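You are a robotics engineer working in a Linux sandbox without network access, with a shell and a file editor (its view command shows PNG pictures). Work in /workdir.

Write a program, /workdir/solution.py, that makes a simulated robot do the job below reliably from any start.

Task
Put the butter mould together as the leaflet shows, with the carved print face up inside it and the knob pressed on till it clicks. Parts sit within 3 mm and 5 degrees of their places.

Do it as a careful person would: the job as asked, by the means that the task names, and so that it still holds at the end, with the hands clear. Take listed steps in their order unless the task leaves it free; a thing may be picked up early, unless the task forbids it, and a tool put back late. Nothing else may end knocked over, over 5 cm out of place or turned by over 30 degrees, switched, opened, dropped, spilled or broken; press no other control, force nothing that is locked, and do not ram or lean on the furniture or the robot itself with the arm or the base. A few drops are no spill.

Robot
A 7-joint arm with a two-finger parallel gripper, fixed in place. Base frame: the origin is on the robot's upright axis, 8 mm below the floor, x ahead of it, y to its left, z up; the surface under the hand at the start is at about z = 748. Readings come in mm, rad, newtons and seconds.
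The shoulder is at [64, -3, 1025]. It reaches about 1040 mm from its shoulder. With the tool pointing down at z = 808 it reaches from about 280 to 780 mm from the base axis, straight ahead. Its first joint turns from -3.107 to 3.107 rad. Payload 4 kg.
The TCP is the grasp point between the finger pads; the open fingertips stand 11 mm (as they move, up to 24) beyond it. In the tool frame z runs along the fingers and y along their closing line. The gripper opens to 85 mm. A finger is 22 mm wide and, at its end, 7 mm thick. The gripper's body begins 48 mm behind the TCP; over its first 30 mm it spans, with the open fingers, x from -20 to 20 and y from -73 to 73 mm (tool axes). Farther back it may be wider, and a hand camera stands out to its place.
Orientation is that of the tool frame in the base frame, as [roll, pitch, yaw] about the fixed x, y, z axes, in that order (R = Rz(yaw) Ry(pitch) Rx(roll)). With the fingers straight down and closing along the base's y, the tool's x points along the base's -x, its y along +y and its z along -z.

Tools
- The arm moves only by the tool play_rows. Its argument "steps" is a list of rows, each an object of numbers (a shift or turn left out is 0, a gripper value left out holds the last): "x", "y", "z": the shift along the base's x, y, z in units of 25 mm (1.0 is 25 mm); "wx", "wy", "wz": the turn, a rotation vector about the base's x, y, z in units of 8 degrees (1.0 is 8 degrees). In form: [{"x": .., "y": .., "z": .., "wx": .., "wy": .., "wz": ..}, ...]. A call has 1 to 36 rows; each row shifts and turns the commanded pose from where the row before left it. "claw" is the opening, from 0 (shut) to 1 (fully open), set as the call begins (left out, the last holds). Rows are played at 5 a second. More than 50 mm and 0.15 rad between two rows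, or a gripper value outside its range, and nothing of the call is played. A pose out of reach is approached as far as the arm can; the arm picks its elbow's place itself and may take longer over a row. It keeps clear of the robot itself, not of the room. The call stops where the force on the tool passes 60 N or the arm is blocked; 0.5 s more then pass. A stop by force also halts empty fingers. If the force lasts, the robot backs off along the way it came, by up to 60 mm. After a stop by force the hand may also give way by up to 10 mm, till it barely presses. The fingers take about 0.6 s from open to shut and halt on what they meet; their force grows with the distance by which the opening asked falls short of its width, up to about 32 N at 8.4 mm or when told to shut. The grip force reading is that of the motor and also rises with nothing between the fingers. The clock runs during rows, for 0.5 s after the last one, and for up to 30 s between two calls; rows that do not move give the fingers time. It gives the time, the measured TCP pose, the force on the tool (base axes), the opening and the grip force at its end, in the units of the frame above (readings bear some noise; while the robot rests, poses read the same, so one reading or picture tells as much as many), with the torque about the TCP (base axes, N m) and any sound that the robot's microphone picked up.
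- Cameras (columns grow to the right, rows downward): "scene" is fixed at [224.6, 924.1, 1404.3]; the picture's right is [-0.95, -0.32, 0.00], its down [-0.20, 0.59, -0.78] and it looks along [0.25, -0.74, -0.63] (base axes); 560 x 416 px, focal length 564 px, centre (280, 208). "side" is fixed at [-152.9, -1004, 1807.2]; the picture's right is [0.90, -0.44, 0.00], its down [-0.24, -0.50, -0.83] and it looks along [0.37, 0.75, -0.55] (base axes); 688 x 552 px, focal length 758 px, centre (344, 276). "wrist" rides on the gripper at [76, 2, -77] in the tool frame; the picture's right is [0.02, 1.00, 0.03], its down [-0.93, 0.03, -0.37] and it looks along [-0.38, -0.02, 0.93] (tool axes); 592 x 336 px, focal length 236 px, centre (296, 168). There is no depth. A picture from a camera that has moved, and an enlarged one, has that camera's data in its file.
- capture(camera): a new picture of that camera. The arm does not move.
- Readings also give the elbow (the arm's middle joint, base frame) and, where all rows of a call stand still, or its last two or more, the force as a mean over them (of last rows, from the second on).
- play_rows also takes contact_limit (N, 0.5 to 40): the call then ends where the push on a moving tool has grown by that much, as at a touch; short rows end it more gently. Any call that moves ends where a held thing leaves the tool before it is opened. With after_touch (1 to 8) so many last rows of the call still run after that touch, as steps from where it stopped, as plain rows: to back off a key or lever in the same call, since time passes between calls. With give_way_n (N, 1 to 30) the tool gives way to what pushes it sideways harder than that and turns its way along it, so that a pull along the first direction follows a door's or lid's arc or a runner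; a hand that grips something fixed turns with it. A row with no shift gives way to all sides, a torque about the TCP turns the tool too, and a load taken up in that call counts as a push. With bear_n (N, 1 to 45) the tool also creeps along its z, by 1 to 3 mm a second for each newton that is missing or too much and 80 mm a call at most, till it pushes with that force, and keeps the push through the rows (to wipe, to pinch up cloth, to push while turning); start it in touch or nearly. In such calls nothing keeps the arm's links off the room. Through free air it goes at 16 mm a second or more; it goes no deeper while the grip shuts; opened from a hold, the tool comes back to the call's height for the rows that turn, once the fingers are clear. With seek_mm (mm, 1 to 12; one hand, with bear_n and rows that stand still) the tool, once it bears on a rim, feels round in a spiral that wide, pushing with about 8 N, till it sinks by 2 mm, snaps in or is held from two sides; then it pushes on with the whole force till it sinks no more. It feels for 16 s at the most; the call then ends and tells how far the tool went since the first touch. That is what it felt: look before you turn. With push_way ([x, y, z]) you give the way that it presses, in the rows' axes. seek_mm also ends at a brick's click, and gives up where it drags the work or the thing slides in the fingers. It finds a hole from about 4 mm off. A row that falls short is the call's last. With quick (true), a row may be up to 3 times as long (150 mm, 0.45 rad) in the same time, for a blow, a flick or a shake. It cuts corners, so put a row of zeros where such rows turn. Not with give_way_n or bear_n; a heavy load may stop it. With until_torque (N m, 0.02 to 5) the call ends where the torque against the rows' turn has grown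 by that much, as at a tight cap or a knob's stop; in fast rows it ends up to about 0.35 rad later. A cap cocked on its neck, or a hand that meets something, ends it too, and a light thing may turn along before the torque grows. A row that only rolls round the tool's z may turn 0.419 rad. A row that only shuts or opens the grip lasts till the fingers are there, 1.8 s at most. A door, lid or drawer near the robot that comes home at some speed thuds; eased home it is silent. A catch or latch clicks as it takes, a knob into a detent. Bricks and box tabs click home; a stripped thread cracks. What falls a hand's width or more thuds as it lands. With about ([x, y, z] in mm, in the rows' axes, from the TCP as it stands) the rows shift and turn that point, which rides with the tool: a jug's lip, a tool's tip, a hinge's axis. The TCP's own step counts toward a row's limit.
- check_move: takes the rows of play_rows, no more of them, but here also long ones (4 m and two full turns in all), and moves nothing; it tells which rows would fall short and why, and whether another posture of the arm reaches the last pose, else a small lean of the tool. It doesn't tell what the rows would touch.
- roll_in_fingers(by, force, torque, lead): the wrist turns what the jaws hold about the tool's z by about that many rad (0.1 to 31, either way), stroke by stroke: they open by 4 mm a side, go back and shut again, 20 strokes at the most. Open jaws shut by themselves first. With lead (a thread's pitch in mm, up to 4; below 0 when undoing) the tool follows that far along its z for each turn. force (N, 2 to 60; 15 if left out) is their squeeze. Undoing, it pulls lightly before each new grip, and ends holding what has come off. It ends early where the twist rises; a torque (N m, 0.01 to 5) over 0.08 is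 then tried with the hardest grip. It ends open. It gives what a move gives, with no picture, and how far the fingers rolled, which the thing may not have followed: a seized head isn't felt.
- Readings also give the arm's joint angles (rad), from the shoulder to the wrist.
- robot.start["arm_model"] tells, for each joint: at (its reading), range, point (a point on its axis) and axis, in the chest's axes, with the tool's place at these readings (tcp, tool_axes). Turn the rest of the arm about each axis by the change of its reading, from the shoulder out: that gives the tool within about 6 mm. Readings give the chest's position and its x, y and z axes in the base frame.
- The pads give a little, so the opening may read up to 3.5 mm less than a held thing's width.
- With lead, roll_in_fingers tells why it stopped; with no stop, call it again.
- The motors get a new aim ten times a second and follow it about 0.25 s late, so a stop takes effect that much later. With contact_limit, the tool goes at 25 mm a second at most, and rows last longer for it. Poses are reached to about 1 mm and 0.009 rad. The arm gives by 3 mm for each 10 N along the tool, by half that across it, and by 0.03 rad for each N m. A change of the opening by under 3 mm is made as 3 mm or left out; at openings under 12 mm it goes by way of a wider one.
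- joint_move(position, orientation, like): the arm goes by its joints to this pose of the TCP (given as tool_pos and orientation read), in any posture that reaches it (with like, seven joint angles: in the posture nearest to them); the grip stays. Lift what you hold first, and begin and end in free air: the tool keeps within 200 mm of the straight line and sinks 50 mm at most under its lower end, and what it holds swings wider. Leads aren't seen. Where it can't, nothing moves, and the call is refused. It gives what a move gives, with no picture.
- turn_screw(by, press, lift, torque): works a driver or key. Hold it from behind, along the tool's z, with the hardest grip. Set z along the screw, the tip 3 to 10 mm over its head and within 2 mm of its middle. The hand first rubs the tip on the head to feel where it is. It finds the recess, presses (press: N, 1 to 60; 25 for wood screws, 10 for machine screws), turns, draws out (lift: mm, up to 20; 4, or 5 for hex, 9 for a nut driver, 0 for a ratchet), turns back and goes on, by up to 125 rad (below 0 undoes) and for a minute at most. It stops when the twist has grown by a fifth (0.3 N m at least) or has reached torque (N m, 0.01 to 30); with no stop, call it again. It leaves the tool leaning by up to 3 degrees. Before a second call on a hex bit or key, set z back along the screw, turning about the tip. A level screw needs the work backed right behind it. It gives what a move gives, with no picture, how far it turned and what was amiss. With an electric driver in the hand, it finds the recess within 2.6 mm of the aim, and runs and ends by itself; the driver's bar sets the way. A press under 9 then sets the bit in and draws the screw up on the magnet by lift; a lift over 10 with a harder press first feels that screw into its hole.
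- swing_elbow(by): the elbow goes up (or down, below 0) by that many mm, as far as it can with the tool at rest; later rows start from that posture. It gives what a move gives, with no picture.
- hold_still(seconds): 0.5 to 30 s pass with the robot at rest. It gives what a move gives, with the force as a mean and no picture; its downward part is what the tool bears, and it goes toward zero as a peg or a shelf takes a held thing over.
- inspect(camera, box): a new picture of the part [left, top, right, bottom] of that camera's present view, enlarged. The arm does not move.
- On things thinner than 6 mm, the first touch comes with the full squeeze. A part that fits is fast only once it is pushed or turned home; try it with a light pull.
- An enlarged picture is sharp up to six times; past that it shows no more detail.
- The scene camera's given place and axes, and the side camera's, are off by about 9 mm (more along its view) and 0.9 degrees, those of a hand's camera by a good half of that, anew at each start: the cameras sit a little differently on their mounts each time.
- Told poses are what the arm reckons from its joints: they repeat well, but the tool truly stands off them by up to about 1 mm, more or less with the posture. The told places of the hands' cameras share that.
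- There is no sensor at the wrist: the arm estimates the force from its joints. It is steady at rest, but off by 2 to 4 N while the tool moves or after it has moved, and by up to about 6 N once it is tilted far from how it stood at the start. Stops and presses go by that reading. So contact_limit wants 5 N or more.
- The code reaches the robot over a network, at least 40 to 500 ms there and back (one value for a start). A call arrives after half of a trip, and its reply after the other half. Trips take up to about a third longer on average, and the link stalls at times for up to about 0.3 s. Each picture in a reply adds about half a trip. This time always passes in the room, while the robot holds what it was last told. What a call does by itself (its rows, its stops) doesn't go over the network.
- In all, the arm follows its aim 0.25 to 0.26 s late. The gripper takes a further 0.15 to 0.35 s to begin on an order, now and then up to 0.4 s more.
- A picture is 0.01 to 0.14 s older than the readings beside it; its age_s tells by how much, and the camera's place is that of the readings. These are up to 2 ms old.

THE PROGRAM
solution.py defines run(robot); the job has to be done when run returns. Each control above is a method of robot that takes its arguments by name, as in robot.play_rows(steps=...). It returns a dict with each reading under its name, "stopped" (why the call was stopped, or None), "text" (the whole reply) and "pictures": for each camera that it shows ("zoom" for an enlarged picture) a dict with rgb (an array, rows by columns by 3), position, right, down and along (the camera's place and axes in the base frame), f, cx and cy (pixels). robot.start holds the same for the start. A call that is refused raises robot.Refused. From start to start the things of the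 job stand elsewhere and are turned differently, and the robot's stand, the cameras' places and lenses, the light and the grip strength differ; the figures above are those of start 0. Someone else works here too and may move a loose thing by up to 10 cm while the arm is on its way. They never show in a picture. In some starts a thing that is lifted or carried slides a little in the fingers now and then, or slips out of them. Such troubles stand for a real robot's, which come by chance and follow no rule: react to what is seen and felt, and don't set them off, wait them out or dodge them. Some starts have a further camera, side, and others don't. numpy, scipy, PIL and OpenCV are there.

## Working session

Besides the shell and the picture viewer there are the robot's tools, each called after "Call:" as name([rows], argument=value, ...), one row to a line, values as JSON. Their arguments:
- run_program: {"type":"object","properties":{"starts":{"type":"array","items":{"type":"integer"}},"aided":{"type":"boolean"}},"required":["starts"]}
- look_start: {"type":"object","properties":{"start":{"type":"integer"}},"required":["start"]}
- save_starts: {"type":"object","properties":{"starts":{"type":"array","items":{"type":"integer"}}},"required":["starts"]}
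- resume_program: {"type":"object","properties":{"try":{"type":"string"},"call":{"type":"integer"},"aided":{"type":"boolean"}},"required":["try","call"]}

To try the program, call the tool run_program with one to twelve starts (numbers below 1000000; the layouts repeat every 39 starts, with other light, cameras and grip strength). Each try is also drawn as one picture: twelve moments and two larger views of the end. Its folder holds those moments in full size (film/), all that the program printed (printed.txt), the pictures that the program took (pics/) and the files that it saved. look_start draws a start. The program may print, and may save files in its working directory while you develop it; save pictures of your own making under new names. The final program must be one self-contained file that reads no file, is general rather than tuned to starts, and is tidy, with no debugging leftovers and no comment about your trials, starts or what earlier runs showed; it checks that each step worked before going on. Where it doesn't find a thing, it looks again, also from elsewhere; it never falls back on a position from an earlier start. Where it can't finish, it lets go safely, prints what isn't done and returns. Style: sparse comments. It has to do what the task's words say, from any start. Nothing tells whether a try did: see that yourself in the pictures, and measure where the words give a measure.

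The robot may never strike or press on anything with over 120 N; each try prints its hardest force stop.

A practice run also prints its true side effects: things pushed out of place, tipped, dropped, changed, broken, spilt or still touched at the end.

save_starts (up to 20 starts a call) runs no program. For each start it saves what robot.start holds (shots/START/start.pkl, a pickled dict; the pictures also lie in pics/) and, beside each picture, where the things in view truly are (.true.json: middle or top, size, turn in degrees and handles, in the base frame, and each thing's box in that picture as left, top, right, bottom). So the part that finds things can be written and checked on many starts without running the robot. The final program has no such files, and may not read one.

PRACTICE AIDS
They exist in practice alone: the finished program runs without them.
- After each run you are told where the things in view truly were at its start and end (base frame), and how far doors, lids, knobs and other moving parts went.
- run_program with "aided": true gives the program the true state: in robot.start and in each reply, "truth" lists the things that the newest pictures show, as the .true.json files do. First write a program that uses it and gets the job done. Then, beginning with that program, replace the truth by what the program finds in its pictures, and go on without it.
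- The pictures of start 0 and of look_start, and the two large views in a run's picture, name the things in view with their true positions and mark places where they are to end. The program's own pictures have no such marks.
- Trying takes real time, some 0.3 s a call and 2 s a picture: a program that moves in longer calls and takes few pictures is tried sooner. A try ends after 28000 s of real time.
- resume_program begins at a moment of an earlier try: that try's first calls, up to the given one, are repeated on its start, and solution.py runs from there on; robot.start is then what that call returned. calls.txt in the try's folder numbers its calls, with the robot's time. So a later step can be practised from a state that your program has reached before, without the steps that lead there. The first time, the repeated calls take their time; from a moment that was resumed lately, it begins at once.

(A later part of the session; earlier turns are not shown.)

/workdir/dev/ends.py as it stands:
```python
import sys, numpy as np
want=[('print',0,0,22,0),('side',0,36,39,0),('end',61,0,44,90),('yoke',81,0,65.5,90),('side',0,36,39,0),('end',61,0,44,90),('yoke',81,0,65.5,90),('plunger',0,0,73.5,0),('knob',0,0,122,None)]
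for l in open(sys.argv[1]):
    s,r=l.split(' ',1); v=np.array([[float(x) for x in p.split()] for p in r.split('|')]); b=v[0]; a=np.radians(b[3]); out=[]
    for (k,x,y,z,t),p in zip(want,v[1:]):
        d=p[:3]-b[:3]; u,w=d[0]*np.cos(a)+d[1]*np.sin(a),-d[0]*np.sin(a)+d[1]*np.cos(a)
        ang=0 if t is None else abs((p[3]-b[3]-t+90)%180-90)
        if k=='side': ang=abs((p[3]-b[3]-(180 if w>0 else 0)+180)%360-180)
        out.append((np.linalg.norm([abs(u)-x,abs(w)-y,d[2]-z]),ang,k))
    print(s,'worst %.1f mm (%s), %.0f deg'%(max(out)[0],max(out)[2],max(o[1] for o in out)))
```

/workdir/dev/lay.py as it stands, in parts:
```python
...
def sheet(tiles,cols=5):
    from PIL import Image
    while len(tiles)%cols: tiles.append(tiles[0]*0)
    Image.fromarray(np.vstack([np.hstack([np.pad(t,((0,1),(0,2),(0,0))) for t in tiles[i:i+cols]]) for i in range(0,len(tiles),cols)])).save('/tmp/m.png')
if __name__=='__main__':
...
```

View /tmp/faces.png

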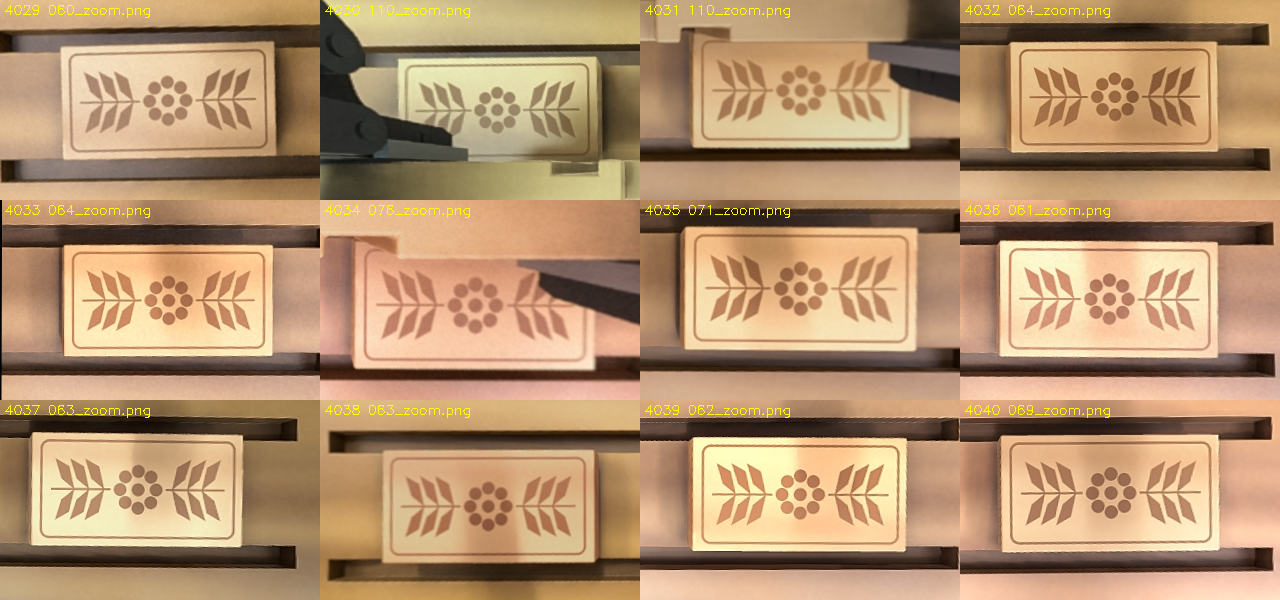

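View /workdir/runs/035_start4031/film.png

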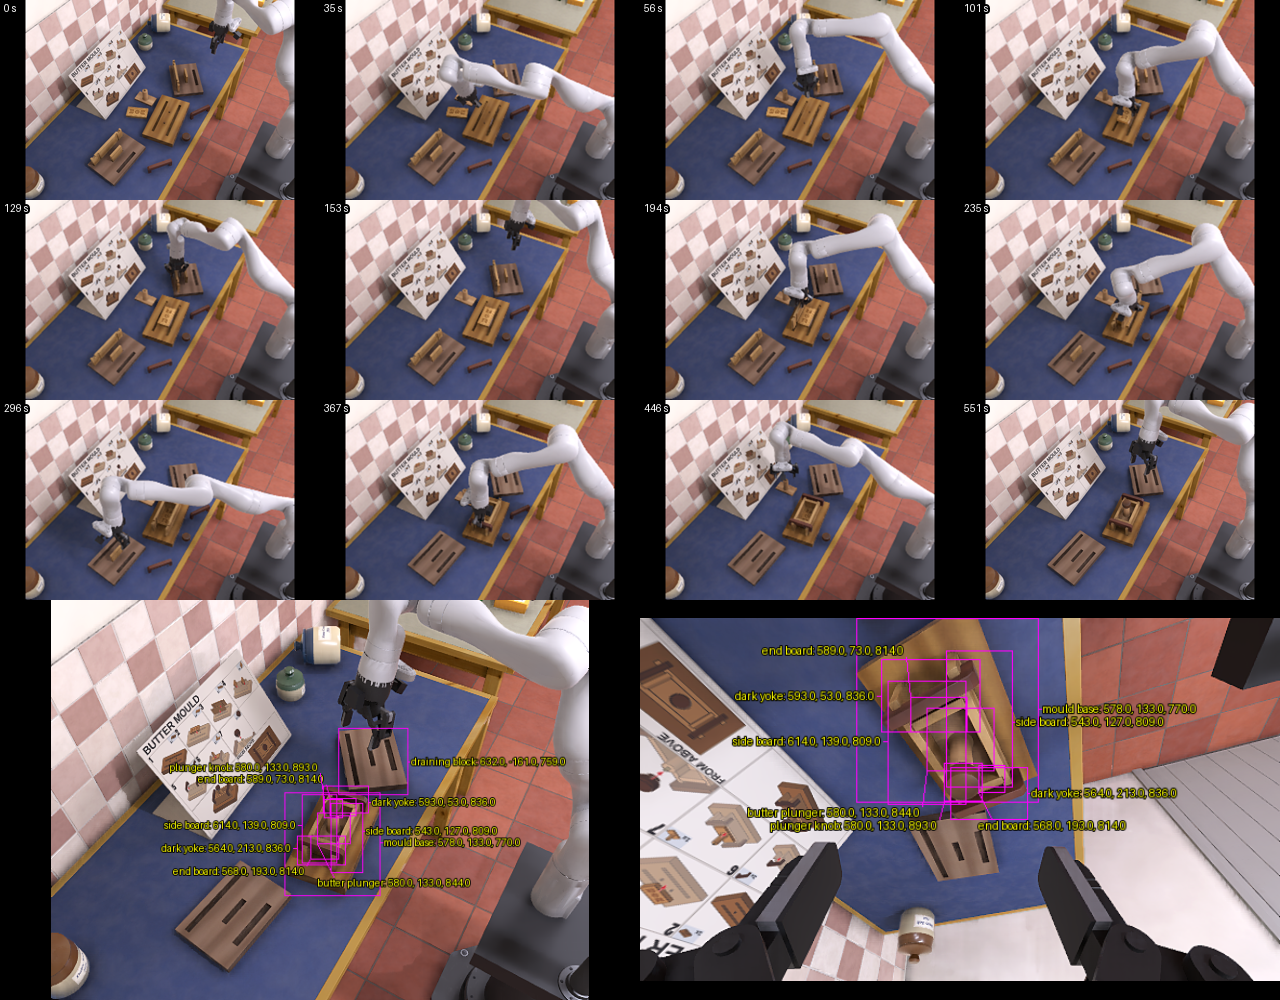

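```bash
cd /workdir && python3 - <<'E'
import cv2,glob,numpy as np
fs=sorted(glob.glob('runs/035_start4031/film/*.png')); t=[]
for f in fs:
    im=cv2.imread(f); h,w=im.shape[:2]; cx,cy=int(w*(147-25)/270),int(h*100/200)
    c=cv2.resize(im[cy-45:cy+45,cx-55:cx+55],None,fx=2.7,fy=2.7,interpolation=cv2.INTER_CUBIC); cv2.putText(c,f.split('/')[-1],(4,14),0,.5,(0,255,255),1); t.append(c)
cv2.imwrite('/tmp/m.png',np.vstack([np.hstack(t[i:i+4]) for i in range(0,12,4)]))
E
awk '$2>385 && $2<470' runs/035_start4031/calls.txt | tr '\n' ';'
```

```text
202 385.8 s play_rows;203 385.9 s inspect;204 386.2 s inspect;205 391.3 s play_rows;206 391.5 s inspect;207 391.8 s inspect;208 392.7 s inspect;209 394.3 s play_rows;210 396.2 s play_rows;211 398.1 s play_rows;212 398.3 s inspect;213 398.6 s inspect;214 401.2 s play_rows;215 403.1 s play_rows;216 405.2 s play_rows;217 405.4 s inspect;218 405.8 s inspect;219 412.1 s play_rows;220 412.3 s inspect;221 412.6 s inspect;222 414.9 s play_rows;223 416.8 s play_rows;224 418.1 s play_rows;225 420.8 s play_rows;226 421.0 s capture;227 425.0 s play_rows;228 425.2 s capture;229 429.6 s play_rows;230 429.8 s capture;231 433.6 s play_rows;232 433.8 s capture;233 445.5 s play_rows;234 445.7 s inspect;235 446.0 s inspect;236 448.5 s play_rows;237 452.2 s play_rows;238 454.1 s play_rows;239 455.9 s play_rows;240 456.0 s inspect;241 456.3 s inspect;242 461.9 s play_rows;243 462.1 s inspect;244 462.4 s inspect;245 463.5 s inspect;246 465.2 s play_rows;247 466.7 s play_rows;248 466.9 s inspect;249 467.1 s inspect;
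```

View /tmp/m.png

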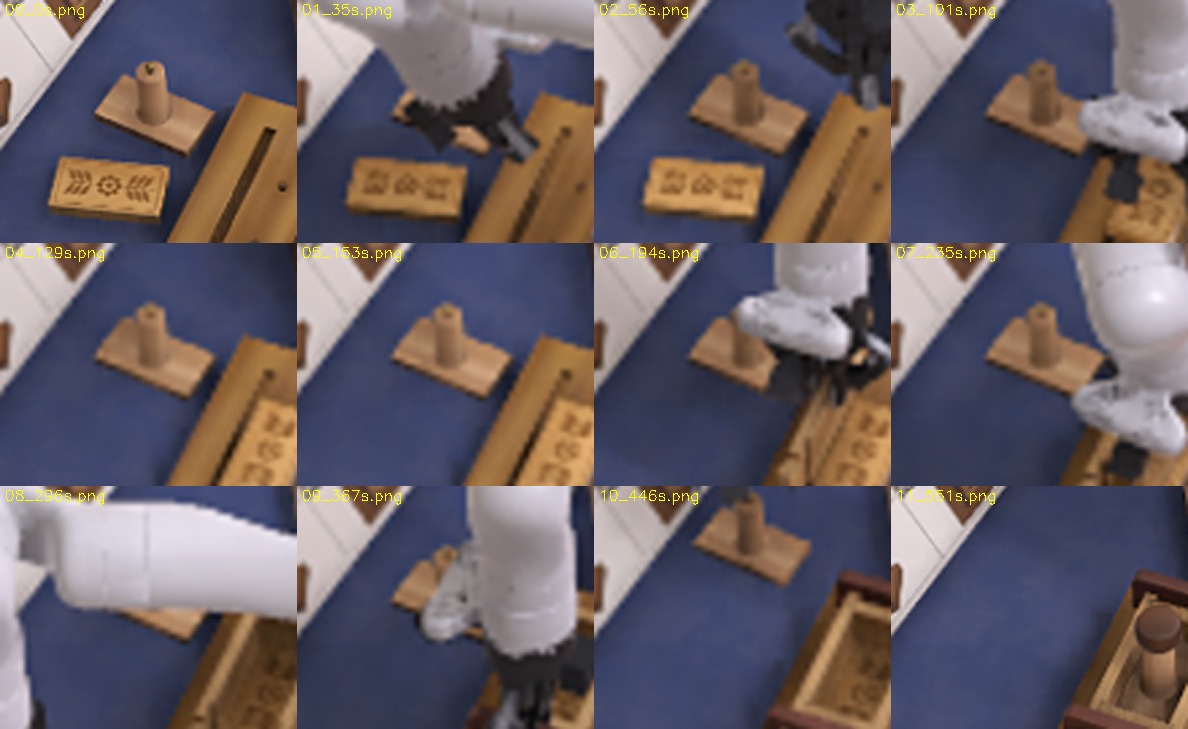

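Call:
run_program(starts=[4041,4042,4043,4044,4045,4046,4047,4048,4049,4050,4051,4052])

```text
start 4041: the program ran to its end; ended at 540 s after 280 calls; force stops 0; side effects: none; picture: runs/036_start4041/film.png
truly, at the start (base frame, mm): mould base middle [560.0, 116.0, 769.0], turned -85.0 degrees; carved print middle [733.0, 93.0, 755.0], turned 89.0 degrees; side board middle [630.0, 464.0, 791.0], turned 102.0 degrees; end board middle [576.0, 453.0, 786.0], turned 102.0 degrees; dark yoke middle [737.0, 231.0, 770.0], turned 40.0 degrees; side board middle [570.0, -173.0, 791.0], turned -83.0 degrees; end board middle [515.0, -179.0, 786.0], turned -85.0 degrees; dark yoke middle [413.0, 83.0, 770.0], turned 62.0 degrees; butter plunger middle [688.0, -151.0, 790.0], turned -118.0 degrees; plunger knob middle [744.0, 327.0, 763.0], turned -57.0 degrees; draining block middle [576.0, 453.0, 758.0], turned -78.0 degrees
truly, at the end (base frame, mm): mould base middle [560.0, 116.0, 769.0], turned -85.0 degrees; carved print middle [560.0, 117.0, 791.0], turned 95.0 degrees; side board middle [524.0, 113.0, 808.0], turned -85.0 degrees; end board middle [555.0, 177.0, 813.0], turned 5.0 degrees; dark yoke middle [553.0, 197.0, 834.0], turned 5.0 degrees; side board middle [596.0, 119.0, 808.0], turned 95.0 degrees; end board middle [565.0, 55.0, 813.0], turned 5.0 degrees; dark yoke middle [567.0, 35.0, 834.0], turned 5.0 degrees; butter plunger middle [561.0, 116.0, 842.0], turned -85.0 degrees; plunger knob middle [561.0, 116.0, 891.0], turned -63.0 degrees; draining block middle [516.0, -179.0, 758.0], turned -83.0 degrees
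The butter mould is assembled and the knob has clicked.

start 4042: the program ran to its end; ended at 425 s after 266 calls; force stops 0; side effects: none; picture: runs/036_start4042/film.png
truly, at the start (base frame, mm): mould base middle [481.0, 88.0, 769.0], turned -81.0 degrees; carved print middle [678.0, 138.0, 755.0], turned -77.0 degrees; side board middle [573.0, 388.0, 791.0], turned 86.0 degrees; end board middle [518.0, 393.0, 786.0], turned 86.0 degrees; dark yoke middle [350.0, 235.0, 770.0], turned -81.0 degrees; side board middle [508.0, -228.0, 791.0], turned -84.0 degrees; end board middle [454.0, -234.0, 786.0], turned 96.0 degrees; dark yoke middle [319.0, -117.0, 770.0], turned -69.0 degrees; butter plunger middle [643.0, -121.0, 790.0], turned -87.0 degrees; plunger knob middle [335.0, 29.0, 763.0], turned 159.0 degrees; draining block middle [518.0, 393.0, 758.0], turned -94.0 degrees
truly, at the end (base frame, mm): mould base middle [481.0, 88.0, 769.0], turned -81.0 degrees; carved print middle [481.0, 88.0, 791.0], turned 99.0 degrees; side board middle [517.0, 94.0, 808.0], turned 99.0 degrees; end board middle [471.0, 148.0, 813.0], turned 9.0 degrees; dark yoke middle [468.0, 168.0, 834.0], turned -171.0 degrees; side board middle [445.0, 82.0, 808.0], turned -81.0 degrees; end board middle [491.0, 28.0, 813.0], turned -171.0 degrees; dark yoke middle [494.0, 8.0, 834.0], turned 9.0 degrees; butter plunger middle [482.0, 88.0, 842.0], turned -81.0 degrees; plunger knob middle [482.0, 88.0, 891.0], turned -145.0 degrees; draining block middle [454.0, -234.0, 758.0], turned -84.0 degrees; leaflet middle [830.0, -21.0, 880.0], turned -92.0 degrees
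The butter mould is assembled and the knob has clicked.

start 4043: the program ran to its end; ended at 463 s after 268 calls; force stops 0; side effects: none; picture: runs/036_start4043/film.png
truly, at the start (base frame, mm): mould base middle [469.0, 143.0, 765.0], turned -93.0 degrees; carved print middle [687.0, 299.0, 751.0], turned -109.0 degrees; side board middle [565.0, 418.0, 787.0], turned 94.0 degrees; end board middle [510.0, 415.0, 782.0], turned -84.0 degrees; dark yoke middle [652.0, 409.0, 766.0], turned 3.0 degrees; side board middle [489.0, -131.0, 787.0], turned -84.0 degrees; end board middle [435.0, -137.0, 782.0], turned 96.0 degrees; dark yoke middle [335.0, 48.0, 766.0], turned 94.0 degrees; butter plunger middle [616.0, -51.0, 786.0], turned -58.0 degrees; plunger knob middle [664.0, 166.0, 759.0], turned -101.0 degrees; draining block middle [435.0, -137.0, 754.0], turned -84.0 degrees
truly, at the end (base frame, mm): mould base middle [469.0, 143.0, 765.0], turned -93.0 degrees; carved print middle [469.0, 144.0, 787.0], turned -93.0 degrees; side board middle [505.0, 142.0, 804.0], turned 87.0 degrees; end board middle [471.0, 204.0, 809.0], turned 177.0 degrees; dark yoke middle [473.0, 224.0, 831.0], turned -3.0 degrees; side board middle [433.0, 145.0, 804.0], turned -92.0 degrees; end board middle [466.0, 82.0, 809.0], turned 178.0 degrees; dark yoke middle [465.0, 62.0, 831.0], turned -3.0 degrees; butter plunger middle [470.0, 144.0, 838.0], turned -93.0 degrees; plunger knob middle [470.0, 144.0, 887.0], turned -74.0 degrees; draining block middle [435.0, -137.0, 754.0], turned -84.0 degrees
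The butter mould is assembled and the knob has clicked.

start 4044: the program ran to its end; ended at 443 s after 270 calls; force stops 0; side effects: none; picture: runs/036_start4044/film.png
truly, at the start (base frame, mm): mould base middle [559.0, 128.0, 758.0], turned -89.0 degrees; carved print middle [699.0, 301.0, 744.0], turned 140.0 degrees; side board middle [585.0, 421.0, 780.0], turned 94.0 degrees; end board middle [530.0, 417.0, 775.0], turned 94.0 degrees; dark yoke middle [414.0, 262.0, 759.0], turned 117.0 degrees; side board middle [637.0, -216.0, 780.0], turned -94.0 degrees; end board middle [582.0, -212.0, 775.0], turned 86.0 degrees; dark yoke middle [448.0, -121.0, 759.0], turned 93.0 degrees; butter plunger middle [740.0, 5.0, 779.0], turned -102.0 degrees; plunger knob middle [688.0, 86.0, 752.0], turned -9.0 degrees; draining block middle [582.0, -212.0, 747.0], turned -94.0 degrees
truly, at the end (base frame, mm): mould base middle [559.0, 128.0, 758.0], turned -89.0 degrees; carved print middle [560.0, 128.0, 780.0], turned -89.0 degrees; side board middle [595.0, 129.0, 797.0], turned 91.0 degrees; end board middle [558.0, 190.0, 802.0], turned 1.0 degrees; dark yoke middle [557.0, 209.0, 823.0], turned 1.0 degrees; side board middle [523.0, 127.0, 797.0], turned -89.0 degrees; end board middle [561.0, 67.0, 802.0], turned -179.0 degrees; dark yoke middle [561.0, 47.0, 823.0], turned -178.0 degrees; butter plunger middle [560.0, 128.0, 831.0], turned -89.0 degrees; plunger knob middle [560.0, 128.0, 880.0], turned -24.0 degrees; draining block middle [530.0, 417.0, 747.0], turned -86.0 degrees
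The butter mould is assembled and the knob has clicked.

start 4045: the program ran to its end; ended at 434 s after 270 calls; force stops 0; side effects: none; picture: runs/036_start4045/film.png
truly, at the start (base frame, mm): mould base middle [475.0, 117.0, 754.0], turned -93.0 degrees; carved print middle [609.0, 318.0, 740.0], turned -103.0 degrees; side board middle [499.0, 376.0, 776.0], turned 86.0 degrees; end board middle [444.0, 379.0, 771.0], turned -92.0 degrees; dark yoke middle [310.0, 440.0, 755.0], turned 88.0 degrees; side board middle [509.0, -173.0, 776.0], turned -87.0 degrees; end board middle [454.0, -177.0, 771.0], turned -85.0 degrees; dark yoke middle [345.0, -74.0, 755.0], turned -89.0 degrees; butter plunger middle [632.0, -112.0, 775.0], turned -112.0 degrees; plunger knob middle [355.0, 162.0, 748.0], turned -5.0 degrees; draining block middle [444.0, 379.0, 743.0], turned -94.0 degrees
truly, at the end (base frame, mm): mould base middle [475.0, 117.0, 754.0], turned -93.0 degrees; carved print middle [475.0, 118.0, 776.0], turned -93.0 degrees; side board middle [511.0, 116.0, 793.0], turned 87.0 degrees; end board middle [479.0, 178.0, 798.0], turned 177.0 degrees; dark yoke middle [480.0, 198.0, 819.0], turned -3.0 degrees; side board middle [439.0, 120.0, 793.0], turned -93.0 degrees; end board middle [471.0, 57.0, 798.0], turned -3.0 degrees; dark yoke middle [470.0, 37.0, 819.0], turned -3.0 degrees; butter plunger middle [476.0, 117.0, 827.0], turned -93.0 degrees; plunger knob middle [476.0, 117.0, 876.0], turned -88.0 degrees; draining block middle [444.0, 379.0, 743.0], turned -94.0 degrees
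The butter mould is assembled and the knob has clicked.

start 4046: the program ran to its end; ended at 443 s after 282 calls; force stops 0; side effects: none; picture: runs/036_start4046/film.png
truly, at the start (base frame, mm): mould base middle [521.0, 134.0, 768.0], turned -74.0 degrees; carved print middle [667.0, 239.0, 754.0], turned 106.0 degrees; side board middle [579.0, 457.0, 790.0], turned 113.0 degrees; end board middle [528.0, 436.0, 785.0], turned 113.0 degrees; dark yoke middle [396.0, 321.0, 769.0], turned -141.0 degrees; side board middle [637.0, -136.0, 790.0], turned -90.0 degrees; end board middle [582.0, -135.0, 785.0], turned 90.0 degrees; dark yoke middle [433.0, -104.0, 769.0], turned -38.0 degrees; butter plunger middle [740.0, -29.0, 789.0], turned -178.0 degrees; plunger knob middle [710.0, -112.0, 762.0], turned 108.0 degrees; draining block middle [528.0, 436.0, 757.0], turned -67.0 degrees
truly, at the end (base frame, mm): mould base middle [521.0, 134.0, 768.0], turned -74.0 degrees; carved print middle [522.0, 134.0, 790.0], turned 106.0 degrees; side board middle [487.0, 124.0, 807.0], turned -74.0 degrees; end board middle [505.0, 193.0, 812.0], turned 16.0 degrees; dark yoke middle [499.0, 212.0, 833.0], turned -164.0 degrees; side board middle [556.0, 144.0, 807.0], turned 106.0 degrees; end board middle [538.0, 75.0, 812.0], turned -164.0 degrees; dark yoke middle [543.0, 56.0, 833.0], turned 15.0 degrees; butter plunger middle [522.0, 134.0, 841.0], turned -74.0 degrees; plunger knob middle [522.0, 134.0, 890.0], turned 136.0 degrees; draining block middle [528.0, 436.0, 757.0], turned -67.0 degrees
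The butter mould is assembled and the knob has clicked.

start 4047: the program ran to its end; ended at 489 s after 289 calls; force stops 0; side effects: none; picture: runs/036_start4047/film.png
truly, at the start (base frame, mm): mould base middle [509.0, 105.0, 770.0], turned -96.0 degrees; carved print middle [721.0, 140.0, 756.0], turned -82.0 degrees; side board middle [666.0, 368.0, 792.0], turned 57.0 degrees; end board middle [620.0, 397.0, 787.0], turned 57.0 degrees; dark yoke middle [574.0, 427.0, 781.0], turned 57.0 degrees; side board middle [585.0, -175.0, 792.0], turned -97.0 degrees; end board middle [531.0, -168.0, 787.0], turned 83.0 degrees; dark yoke middle [419.0, -287.0, 772.0], turned 108.0 degrees; butter plunger middle [711.0, -6.0, 792.0], turned 110.0 degrees; plunger knob middle [407.0, -132.0, 764.0], turned -13.0 degrees; draining block middle [620.0, 397.0, 759.0], turned -123.0 degrees; draining block middle [531.0, -168.0, 759.0], turned -97.0 degrees
truly, at the end (base frame, mm): mould base middle [509.0, 105.0, 770.0], turned -97.0 degrees; carved print middle [509.0, 105.0, 792.0], turned -97.0 degrees; side board middle [474.0, 109.0, 809.0], turned -97.0 degrees; end board middle [516.0, 166.0, 814.0], turned -7.0 degrees; dark yoke middle [519.0, 186.0, 836.0], turned -6.0 degrees; side board middle [545.0, 101.0, 809.0], turned 83.0 degrees; end board middle [502.0, 45.0, 814.0], turned 173.0 degrees; dark yoke middle [500.0, 25.0, 836.0], turned 174.0 degrees; butter plunger middle [511.0, 106.0, 844.0], turned 83.0 degrees; plunger knob middle [511.0, 106.0, 892.0], turned 40.0 degrees; draining block middle [531.0, -168.0, 759.0], turned -97.0 degrees
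Looking again: the plunger slipped out of the fingers.
The butter mould is assembled and the knob has clicked.

start 4048: the program ran to its end; ended at 493 s after 270 calls; force stops 0; side effects: none; picture: runs/036_start4048/film.png
truly, at the start (base frame, mm): mould base middle [551.0, 97.0, 755.0], turned -96.0 degrees; carved print middle [746.0, 128.0, 741.0], turned 114.0 degrees; side board middle [642.0, 404.0, 777.0], turned 95.0 degrees; end board middle [587.0, 400.0, 772.0], turned 95.0 degrees; dark yoke middle [439.0, 279.0, 756.0], turned 100.0 degrees; side board middle [550.0, -209.0, 777.0], turned -90.0 degrees; end board middle [495.0, -209.0, 772.0], turned 90.0 degrees; dark yoke middle [712.0, -249.0, 756.0], turned -73.0 degrees; butter plunger middle [728.0, 3.0, 776.0], turned 124.0 degrees; plunger knob middle [408.0, 9.0, 749.0], turned 10.0 degrees
truly, at the end (base frame, mm): mould base middle [551.0, 97.0, 755.0], turned -96.0 degrees; carved print middle [551.0, 97.0, 777.0], turned -96.0 degrees; side board middle [516.0, 100.0, 794.0], turned -96.0 degrees; end board middle [558.0, 158.0, 799.0], turned -6.0 degrees; dark yoke middle [560.0, 177.0, 820.0], turned -6.0 degrees; side board middle [587.0, 93.0, 794.0], turned 84.0 degrees; end board middle [545.0, 36.0, 799.0], turned 174.0 degrees; dark yoke middle [543.0, 16.0, 820.0], turned -6.0 degrees; butter plunger middle [552.0, 97.0, 828.0], turned 84.0 degrees; plunger knob middle [552.0, 97.0, 877.0], turned 60.0 degrees; draining block middle [495.0, -209.0, 744.0], turned -90.0 degrees
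The butter mould is assembled and the knob has clicked.

start 4049: the program ran to its end; ended at 516 s after 267 calls; force stops 0; side effects: none; picture: runs/036_start4049/film.png
truly, at the start (base frame, mm): mould base middle [498.0, 184.0, 764.0], turned -95.0 degrees; carved print middle [722.0, 468.0, 750.0], turned -106.0 degrees; side board middle [569.0, 484.0, 786.0], turned 105.0 degrees; end board middle [516.0, 471.0, 781.0], turned 105.0 degrees; dark yoke middle [346.0, 323.0, 766.0], turned -95.0 degrees; side board middle [520.0, -104.0, 786.0], turned -99.0 degrees; end board middle [465.0, -96.0, 781.0], turned 81.0 degrees; dark yoke middle [384.0, 22.0, 766.0], turned -151.0 degrees; butter plunger middle [649.0, 150.0, 786.0], turned 64.0 degrees; plunger knob middle [616.0, 0.0, 758.0], turned -43.0 degrees; draining block middle [465.0, -96.0, 753.0], turned -99.0 degrees; leaflet middle [865.0, 140.0, 875.0], turned -95.0 degrees
truly, at the end (base frame, mm): mould base middle [498.0, 184.0, 764.0], turned -95.0 degrees; carved print middle [498.0, 184.0, 786.0], turned -95.0 degrees; side board middle [462.0, 187.0, 803.0], turned -95.0 degrees; end board middle [503.0, 245.0, 808.0], turned -5.0 degrees; dark yoke middle [505.0, 265.0, 830.0], turned 175.0 degrees; side board middle [534.0, 181.0, 803.0], turned 85.0 degrees; end board middle [493.0, 123.0, 808.0], turned 175.0 degrees; dark yoke middle [492.0, 103.0, 830.0], turned 175.0 degrees; butter plunger middle [499.0, 185.0, 838.0], turned 85.0 degrees; plunger knob middle [499.0, 185.0, 886.0], turned -24.0 degrees; draining block middle [465.0, -96.0, 753.0], turned -99.0 degrees; leaflet middle [865.0, 140.0, 875.0], turned -95.0 degrees
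The butter mould is assembled and the knob has clicked.

start 4050: the program ran to its end; ended at 544 s after 295 calls; force stops 0; side effects: none; picture: runs/036_start4050/film.png
truly, at the start (base frame, mm): mould base middle [509.0, 90.0, 771.0], turned -99.0 degrees; carved print middle [678.0, 259.0, 757.0], turned 176.0 degrees; side board middle [562.0, 348.0, 793.0], turned 83.0 degrees; end board middle [507.0, 355.0, 788.0], turned 83.0 degrees; dark yoke middle [412.0, 420.0, 772.0], turned 80.0 degrees; side board middle [551.0, -195.0, 793.0], turned -98.0 degrees; end board middle [496.0, -188.0, 788.0], turned 83.0 degrees; dark yoke middle [380.0, 34.0, 772.0], turned -111.0 degrees; butter plunger middle [678.0, -158.0, 792.0], turned -48.0 degrees; plunger knob middle [690.0, -20.0, 765.0], turned -88.0 degrees; draining block middle [507.0, 355.0, 760.0], turned -97.0 degrees
truly, at the end (base frame, mm): mould base middle [509.0, 90.0, 771.0], turned -99.0 degrees; carved print middle [509.0, 91.0, 793.0], turned -99.0 degrees; side board middle [545.0, 85.0, 810.0], turned 81.0 degrees; end board middle [519.0, 151.0, 815.0], turned -9.0 degrees; dark yoke middle [523.0, 171.0, 836.0], turned -9.0 degrees; side board middle [474.0, 96.0, 810.0], turned -99.0 degrees; end board middle [500.0, 30.0, 815.0], turned 171.0 degrees; dark yoke middle [497.0, 10.0, 836.0], turned 171.0 degrees; butter plunger middle [511.0, 91.0, 844.0], turned -99.0 degrees; plunger knob middle [511.0, 91.0, 893.0], turned -74.0 degrees; draining block middle [496.0, -188.0, 760.0], turned -98.0 degrees
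Looking again: the side board didn't lie well in the fingers.
The butter mould is assembled and the knob has clicked.

start 4051: the program ran to its end; ended at 546 s after 333 calls; force stops 0; side effects: none; picture: runs/036_start4051/film.png
truly, at the start (base frame, mm): mould base middle [418.0, 245.0, 760.0], turned -93.0 degrees; carved print middle [625.0, 446.0, 746.0], turned 67.0 degrees; side board middle [476.0, 560.0, 782.0], turned 102.0 degrees; end board middle [422.0, 549.0, 777.0], turned 102.0 degrees; dark yoke middle [303.0, 367.0, 762.0], turned -97.0 degrees; side board middle [554.0, -13.0, 782.0], turned -77.0 degrees; end board middle [500.0, -25.0, 777.0], turned 103.0 degrees; dark yoke middle [348.0, -29.0, 762.0], turned -76.0 degrees; butter plunger middle [653.0, 43.0, 782.0], turned -53.0 degrees; plunger knob middle [583.0, 559.0, 754.0], turned -6.0 degrees; draining block middle [422.0, 549.0, 749.0], turned -78.0 degrees
truly, at the end (base frame, mm): mould base middle [418.0, 245.0, 760.0], turned -93.0 degrees; carved print middle [418.0, 245.0, 782.0], turned 88.0 degrees; side board middle [382.0, 247.0, 799.0], turned -93.0 degrees; end board middle [420.0, 306.0, 804.0], turned -2.0 degrees; dark yoke middle [422.0, 326.0, 826.0], turned 177.0 degrees; side board middle [454.0, 244.0, 799.0], turned 87.0 degrees; end board middle [415.0, 185.0, 804.0], turned 177.0 degrees; dark yoke middle [414.0, 164.0, 826.0], turned -2.0 degrees; butter plunger middle [419.0, 246.0, 834.0], turned -93.0 degrees; plunger knob middle [419.0, 246.0, 883.0], turned -24.0 degrees; draining block middle [422.0, 549.0, 749.0], turned -78.0 degrees
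Looking again: the yoke slipped out of the fingers.
The butter mould is assembled and the knob has clicked.

start 4052: the program ran to its end; ended at 528 s after 280 calls; force stops 0; side effects: none; picture: runs/036_start4052/film.png
truly, at the start (base frame, mm): mould base middle [511.0, 195.0, 760.0], turned -96.0 degrees; carved print middle [663.0, 458.0, 746.0], turned 31.0 degrees; side board middle [507.0, 512.0, 782.0], turned 107.0 degrees; end board middle [455.0, 496.0, 777.0], turned 107.0 degrees; dark yoke middle [330.0, 505.0, 762.0], turned -70.0 degrees; side board middle [565.0, -84.0, 782.0], turned -80.0 degrees; end board middle [511.0, -94.0, 777.0], turned 100.0 degrees; dark yoke middle [658.0, -123.0, 762.0], turned 22.0 degrees; butter plunger middle [643.0, 170.0, 782.0], turned -92.0 degrees; plunger knob middle [361.0, 140.0, 754.0], turned 14.0 degrees; draining block middle [511.0, -94.0, 749.0], turned -80.0 degrees
truly, at the end (base frame, mm): mould base middle [511.0, 195.0, 760.0], turned -96.0 degrees; carved print middle [511.0, 195.0, 782.0], turned 84.0 degrees; side board middle [547.0, 192.0, 799.0], turned 84.0 degrees; end board middle [517.0, 256.0, 804.0], turned -6.0 degrees; dark yoke middle [519.0, 276.0, 826.0], turned 174.0 degrees; side board middle [475.0, 199.0, 799.0], turned -96.0 degrees; end board middle [505.0, 135.0, 804.0], turned 174.0 degrees; dark yoke middle [503.0, 115.0, 826.0], turned -6.0 degrees; butter plunger middle [512.0, 195.0, 834.0], turned -96.0 degrees; plunger knob middle [512.0, 195.0, 882.0], turned -19.0 degrees; draining block middle [511.0, -94.0, 749.0], turned -80.0 degrees
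The butter mould is assembled and the knob has clicked.
```

```bash
cd /workdir && cat > dev/ends036.txt <<'E'
4041 560 116 769 -85 | 560 117 791 95 | 524 113 808 -85 | 555 177 813 5 | 553 197 834 5 | 596 119 808 95 | 565 55 813 5 | 567 35 834 5 | 561 116 842 -85 | 561 116 891 0
4042 481 88 769 -81 | 481 88 791 99 | 517 94 808 99 | 471 148 813 9 | 468 168 834 -171 | 445 82 808 -81 | 491 28 813 -171 | 494 8 834 9 | 482 88 842 -81 | 482 88 891 0
4043 469 143 765 -93 | 469 144 787 -93 | 505 142 804 87 | 471 204 809 177 | 473 224 831 -3 | 433 145 804 -92 | 466 82 809 178 | 465 62 831 -3 | 470 144 838 -93 | 470 144 887 0
4044 559 128 758 -89 | 560 128 780 -89 | 595 129 797 91 | 558 190 802 1 | 557 209 823 1 | 523 127 797 -89 | 561 67 802 -179 | 561 47 823 -178 | 560 128 831 -89 | 560 128 880 0
4045 475 117 754 -93 | 475 118 776 -93 | 511 116 793 87 | 479 178 798 177 | 480 198 819 -3 | 439 120 793 -93 | 471 57 798 -3 | 470 37 819 -3 | 476 117 827 -93 | 476 117 876 0
4046 521 134 768 -74 | 522 134 790 106 | 487 124 807 -74 | 505 193 812 16 | 499 212 833 -164 | 556 144 807 106 | 538 75 812 -164 | 543 56 833 15 | 522 134 841 -74 | 522 134 890 0
4047 509 105 770 -97 | 509 105 792 -97 | 474 109 809 -97 | 516 166 814 -7 | 519 186 836 -6 | 545 101 809 83 | 502 45 814 173 | 500 25 836 174 | 511 106 844 83 | 511 106 892 0
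4048 551 97 755 -96 | 551 97 777 -96 | 516 100 794 -96 | 558 158 799 -6 | 560 177 820 -6 | 587 93 794 84 | 545 36 799 174 | 543 16 820 -6 | 552 97 828 84 | 552 97 877 0
4049 498 184 764 -95 | 498 184 786 -95 | 462 187 803 -95 | 503 245 808 -5 | 505 265 830 175 | 534 181 803 85 | 493 123 808 175 | 492 103 830 175 | 499 185 838 85 | 499 185 886 0
4050 509 90 771 -99 | 509 91 793 -99 | 545 85 810 81 | 519 151 815 -9 | 523 171 836 -9 | 474 96 810 -99 | 500 30 815 171 | 497 10 836 171 | 511 91 844 -99 | 511 91 893 0
4051 418 245 760 -93 | 418 245 782 88 | 382 247 799 -93 | 420 306 804 -2 | 422 326 826 177 | 454 244 799 87 | 415 185 804 177 | 414 164 826 -2 | 419 246 834 -93 | 419 246 883 0
4052 511 195 760 -96 | 511 195 782 84 | 547 192 799 84 | 517 256 804 -6 | 519 276 826 174 | 475 199 799 -96 | 505 135 804 174 | 503 115 826 -6 | 512 195 834 -96 | 512 195 882 0
E
python3 dev/ends.py dev/ends036.txt; python3 dev/faces.py 036 dev/ends036.txt; cmp solution.py runs/036_start4052/solution.py && echo same; grep -n "open(\|dbg\|truth\|pickle\|TODO" solution.py; awk '{ if (length($0)>130) n++ } END {print n+0, "lines over 130"}' solution.py; grep -n "#" solution.py | cut -c1-150
```

```text
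4041 worst 1.1 mm (plunger), 0 deg
4042 worst 1.1 mm (plunger), 0 deg
4043 worst 1.5 mm (plunger), 1 deg
4044 worst 1.1 mm (plunger), 1 deg
4045 worst 1.3 mm (yoke), 0 deg
4046 worst 1.1 mm (plunger), 1 deg
4047 worst 2.3 mm (plunger), 1 deg
4048 worst 1.1 mm (plunger), 0 deg
4049 worst 1.5 mm (plunger), 0 deg
4050 worst 2.3 mm (plunger), 0 deg
4051 worst 1.7 mm (knob), 1 deg
4052 worst 1.1 mm (plunger), 0 deg
same
0 lines over 130
31:# ---------------------------------------------------------------- geometry
257:# ---------------------------------------------------------------- the parts
292:# Turns about its middle after which a part looks nearly, but not quite, the same.
296:# Where a draining block can hold a part.
299:# Which of a part's own directions can point up when it rests on the table.
303:# Closing line, width, and points that the tool's axis may run through.
315:# The leaflet's order: kind, places on the base, depth of the way in, and the parts that guide it.
326:# ---------------------------------------------------------------- fitting models to pictures
512:# ---------------------------------------------------------------- searching pictures for parts
886:# ---------------------------------------------------------------- the arm
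1118:# ---------------------------------------------------------------- choosing grasps
1123:# tool: where the hand goes, in the part's frame; square: the same once the part lies flat against the pads.
1275:# ---------------------------------------------------------------- keeping track of the table
1277:# The table's rough height and spots that cover its top; they only aim the first pictures.
1537:# ---------------------------------------------------------------- the job
1543:# How far above its seat a part may be let go, and how far it is eased towards its lower end when it tips on a rim.
1580:    # taking
1638:    # putting
1781:    # pressing
1847:    # the steps
```

View /tmp/faces.png

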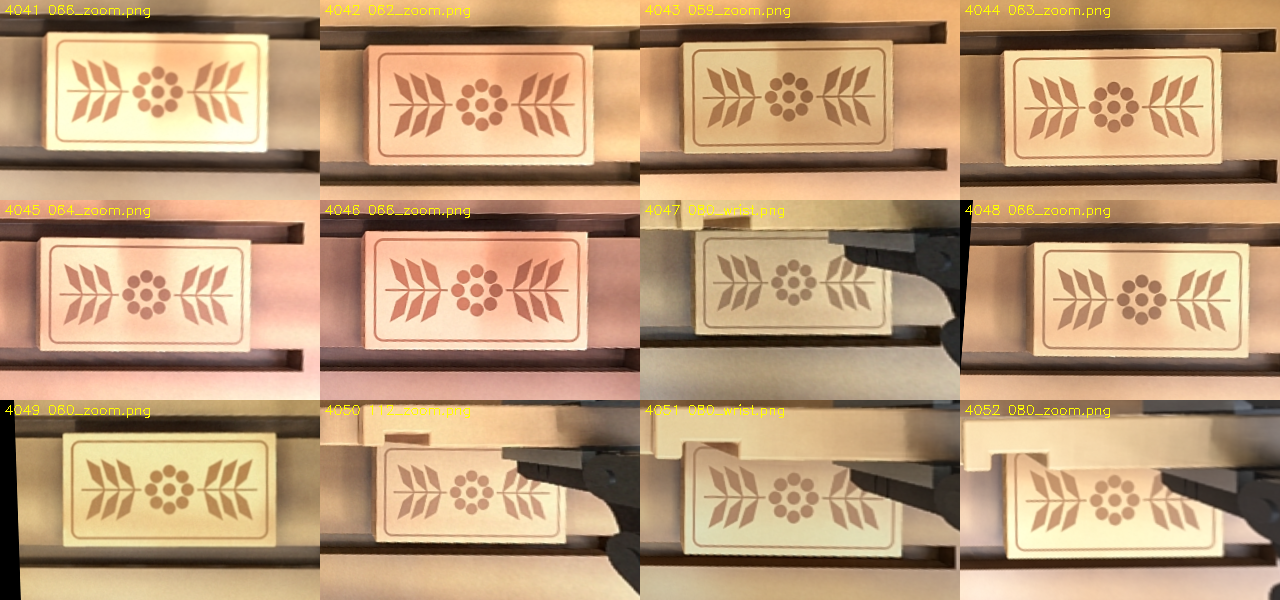

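Call:
run_program(starts=[4053,4054,4055])

```text
start 4053: the program ran to its end; ended at 508 s after 312 calls; force stops 0; side effects: none; picture: runs/037_start4053/film.png
truly, at the start (base frame, mm): mould base middle [516.0, 18.0, 770.0], turned -75.0 degrees; carved print middle [698.0, 91.0, 756.0], turned -108.0 degrees; side board middle [558.0, 292.0, 792.0], turned 65.0 degrees; end board middle [508.0, 316.0, 787.0], turned 65.0 degrees; dark yoke middle [458.0, 339.0, 780.0], turned 65.0 degrees; side board middle [524.0, -265.0, 792.0], turned -77.0 degrees; end board middle [470.0, -277.0, 787.0], turned 103.0 degrees; dark yoke middle [359.0, -291.0, 755.0], turned 102.0 degrees; butter plunger middle [662.0, -128.0, 791.0], turned -120.0 degrees; plunger knob middle [382.0, 13.0, 764.0], turned 112.0 degrees; draining block middle [508.0, 316.0, 759.0], turned -115.0 degrees
truly, at the end (base frame, mm): mould base middle [516.0, 18.0, 770.0], turned -75.0 degrees; carved print middle [516.0, 18.0, 792.0], turned 105.0 degrees; side board middle [551.0, 28.0, 809.0], turned 105.0 degrees; end board middle [500.0, 78.0, 814.0], turned 15.0 degrees; dark yoke middle [495.0, 97.0, 836.0], turned 15.0 degrees; side board middle [481.0, 9.0, 809.0], turned -75.0 degrees; end board middle [532.0, -41.0, 814.0], turned -165.0 degrees; dark yoke middle [537.0, -60.0, 836.0], turned 15.0 degrees; butter plunger middle [517.0, 19.0, 843.0], turned -75.0 degrees; plunger knob middle [517.0, 19.0, 892.0], turned -179.0 degrees; draining block middle [470.0, -277.0, 759.0], turned -77.0 degrees
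The butter mould is assembled and the knob has clicked.

start 4054: the program ran to its end; ended at 477 s after 291 calls; force stops 0; side effects: none; picture: runs/037_start4054/film.png
truly, at the start (base frame, mm): mould base middle [474.0, 146.0, 765.0], turned -71.0 degrees; carved print middle [667.0, 183.0, 751.0], turned -172.0 degrees; side board middle [422.0, -138.0, 787.0], turned -89.0 degrees; end board middle [477.0, -137.0, 782.0], turned -89.0 degrees; dark yoke middle [350.0, 435.0, 766.0], turned 76.0 degrees; side board middle [468.0, 429.0, 787.0], turned 113.0 degrees; end board middle [518.0, 450.0, 782.0], turned -67.0 degrees; dark yoke middle [569.0, 472.0, 775.0], turned -67.0 degrees; butter plunger middle [690.0, 21.0, 786.0], turned 121.0 degrees; plunger knob middle [374.0, 27.0, 759.0], turned -14.0 degrees; draining block middle [477.0, -137.0, 754.0], turned 91.0 degrees
truly, at the end (base frame, mm): mould base middle [474.0, 146.0, 765.0], turned -71.0 degrees; carved print middle [475.0, 146.0, 787.0], turned -71.0 degrees; side board middle [440.0, 134.0, 804.0], turned -71.0 degrees; end board middle [494.0, 88.0, 809.0], turned 19.0 degrees; dark yoke middle [448.0, 223.0, 830.0], turned 19.0 degrees; side board middle [509.0, 158.0, 804.0], turned 109.0 degrees; end board middle [455.0, 204.0, 809.0], turned -161.0 degrees; dark yoke middle [501.0, 69.0, 830.0], turned -161.0 degrees; butter plunger middle [476.0, 146.0, 838.0], turned 109.0 degrees; plunger knob middle [476.0, 146.0, 887.0], turned 24.0 degrees; draining block middle [519.0, 450.0, 754.0], turned 113.0 degrees; draining block middle [477.0, -137.0, 754.0], turned 91.0 degrees
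The butter mould is assembled and the knob has clicked.

start 4055: the program ran to its end; ended at 580 s after 280 calls; force stops 0; side effects: none; picture: runs/037_start4055/film.png
truly, at the start (base frame, mm): mould base middle [466.0, 267.0, 763.0], turned -93.0 degrees; carved print middle [672.0, 369.0, 749.0], turned -98.0 degrees; side board middle [569.0, 573.0, 785.0], turned 102.0 degrees; end board middle [515.0, 561.0, 780.0], turned 102.0 degrees; dark yoke middle [389.0, 479.0, 765.0], turned 70.0 degrees; side board middle [665.0, -33.0, 785.0], turned -91.0 degrees; end board middle [610.0, -32.0, 780.0], turned 89.0 degrees; dark yoke middle [412.0, 67.0, 765.0], turned -143.0 degrees; butter plunger middle [655.0, 165.0, 785.0], turned 0.0 degrees; plunger knob middle [682.0, 272.0, 757.0], turned 164.0 degrees; draining block middle [515.0, 561.0, 752.0], turned -78.0 degrees
truly, at the end (base frame, mm): mould base middle [466.0, 267.0, 763.0], turned -93.0 degrees; carved print middle [466.0, 267.0, 785.0], turned -93.0 degrees; side board middle [430.0, 269.0, 802.0], turned -93.0 degrees; end board middle [469.0, 328.0, 807.0], turned -3.0 degrees; dark yoke middle [471.0, 348.0, 829.0], turned -3.0 degrees; side board middle [502.0, 265.0, 802.0], turned 87.0 degrees; end board middle [462.0, 206.0, 807.0], turned 177.0 degrees; dark yoke middle [461.0, 186.0, 829.0], turned 177.0 degrees; butter plunger middle [467.0, 267.0, 837.0], turned 87.0 degrees; plunger knob middle [467.0, 267.0, 885.0], turned 153.0 degrees; draining block middle [515.0, 561.0, 752.0], turned -78.0 degrees
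Looking again: the print slipped out of the fingers.
The butter mould is assembled and the knob has clicked.
```

```bash
cd /workdir && cat > dev/ends037.txt <<'E'
4053 516 18 770 -75 | 516 18 792 105 | 551 28 809 105 | 500 78 814 15 | 495 97 836 15 | 481 9 809 -75 | 532 -41 814 -165 | 537 -60 836 15 | 517 19 843 -75 | 517 19 892 0
4054 474 146 765 -71 | 475 146 787 -71 | 440 134 804 -71 | 494 88 809 19 | 448 223 830 19 | 509 158 804 109 | 455 204 809 -161 | 501 69 830 -161 | 476 146 838 109 | 476 146 887 0
4055 466 267 763 -93 | 466 267 785 -93 | 430 269 802 -93 | 469 328 807 -3 | 471 348 829 -3 | 502 265 802 87 | 462 206 807 177 | 461 186 829 177 | 467 267 837 87 | 467 267 885 0
E
python3 dev/ends.py dev/ends037.txt; python3 dev/faces.py 037 dev/ends037.txt; cmp solution.py runs/037_start4055/solution.py && echo same; grep "Looking again" runs/03[4-7]_*/printed.txt | sed 's#runs/##; s#/printed.txt:Looking again##'
```

```text
4053 worst 1.5 mm (plunger), 0 deg
4054 worst 2.1 mm (plunger), 0 deg
4055 worst 1.1 mm (plunger), 0 deg
same
034_start4017: the side board slipped out of the fingers.
034_start4017: there was no room to take the side board.
034_start4017: there was no room to take the side board.
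034_start4017: there was no room to take the side board.
034_start4019: the side board slipped out of the fingers.
034_start4024: it isn't clear that the side board is in its place.
034_start4027: the fingers missed the print.
034_start4027: there was no room to take the print.
035_start4030: the side board didn't lie well in the fingers.
035_start4031: the side board didn't lie well in the fingers.
035_start4031: the plunger isn't where it was.
036_start4047: the plunger slipped out of the fingers.
036_start4050: the side board didn't lie well in the fingers.
036_start4051: the yoke slipped out of the fingers.
037_start4055: the print slipped out of the fingers.
```

View /tmp/faces.png

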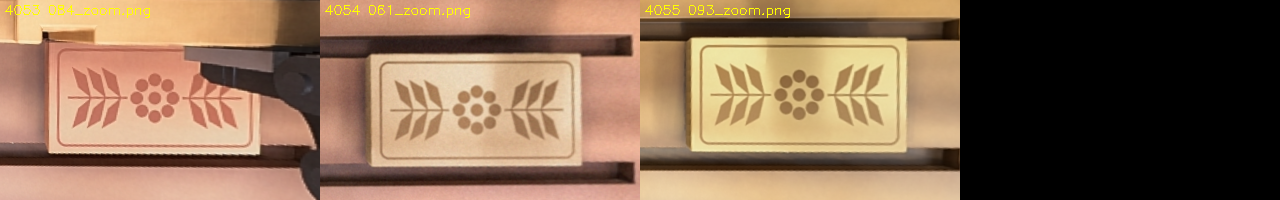

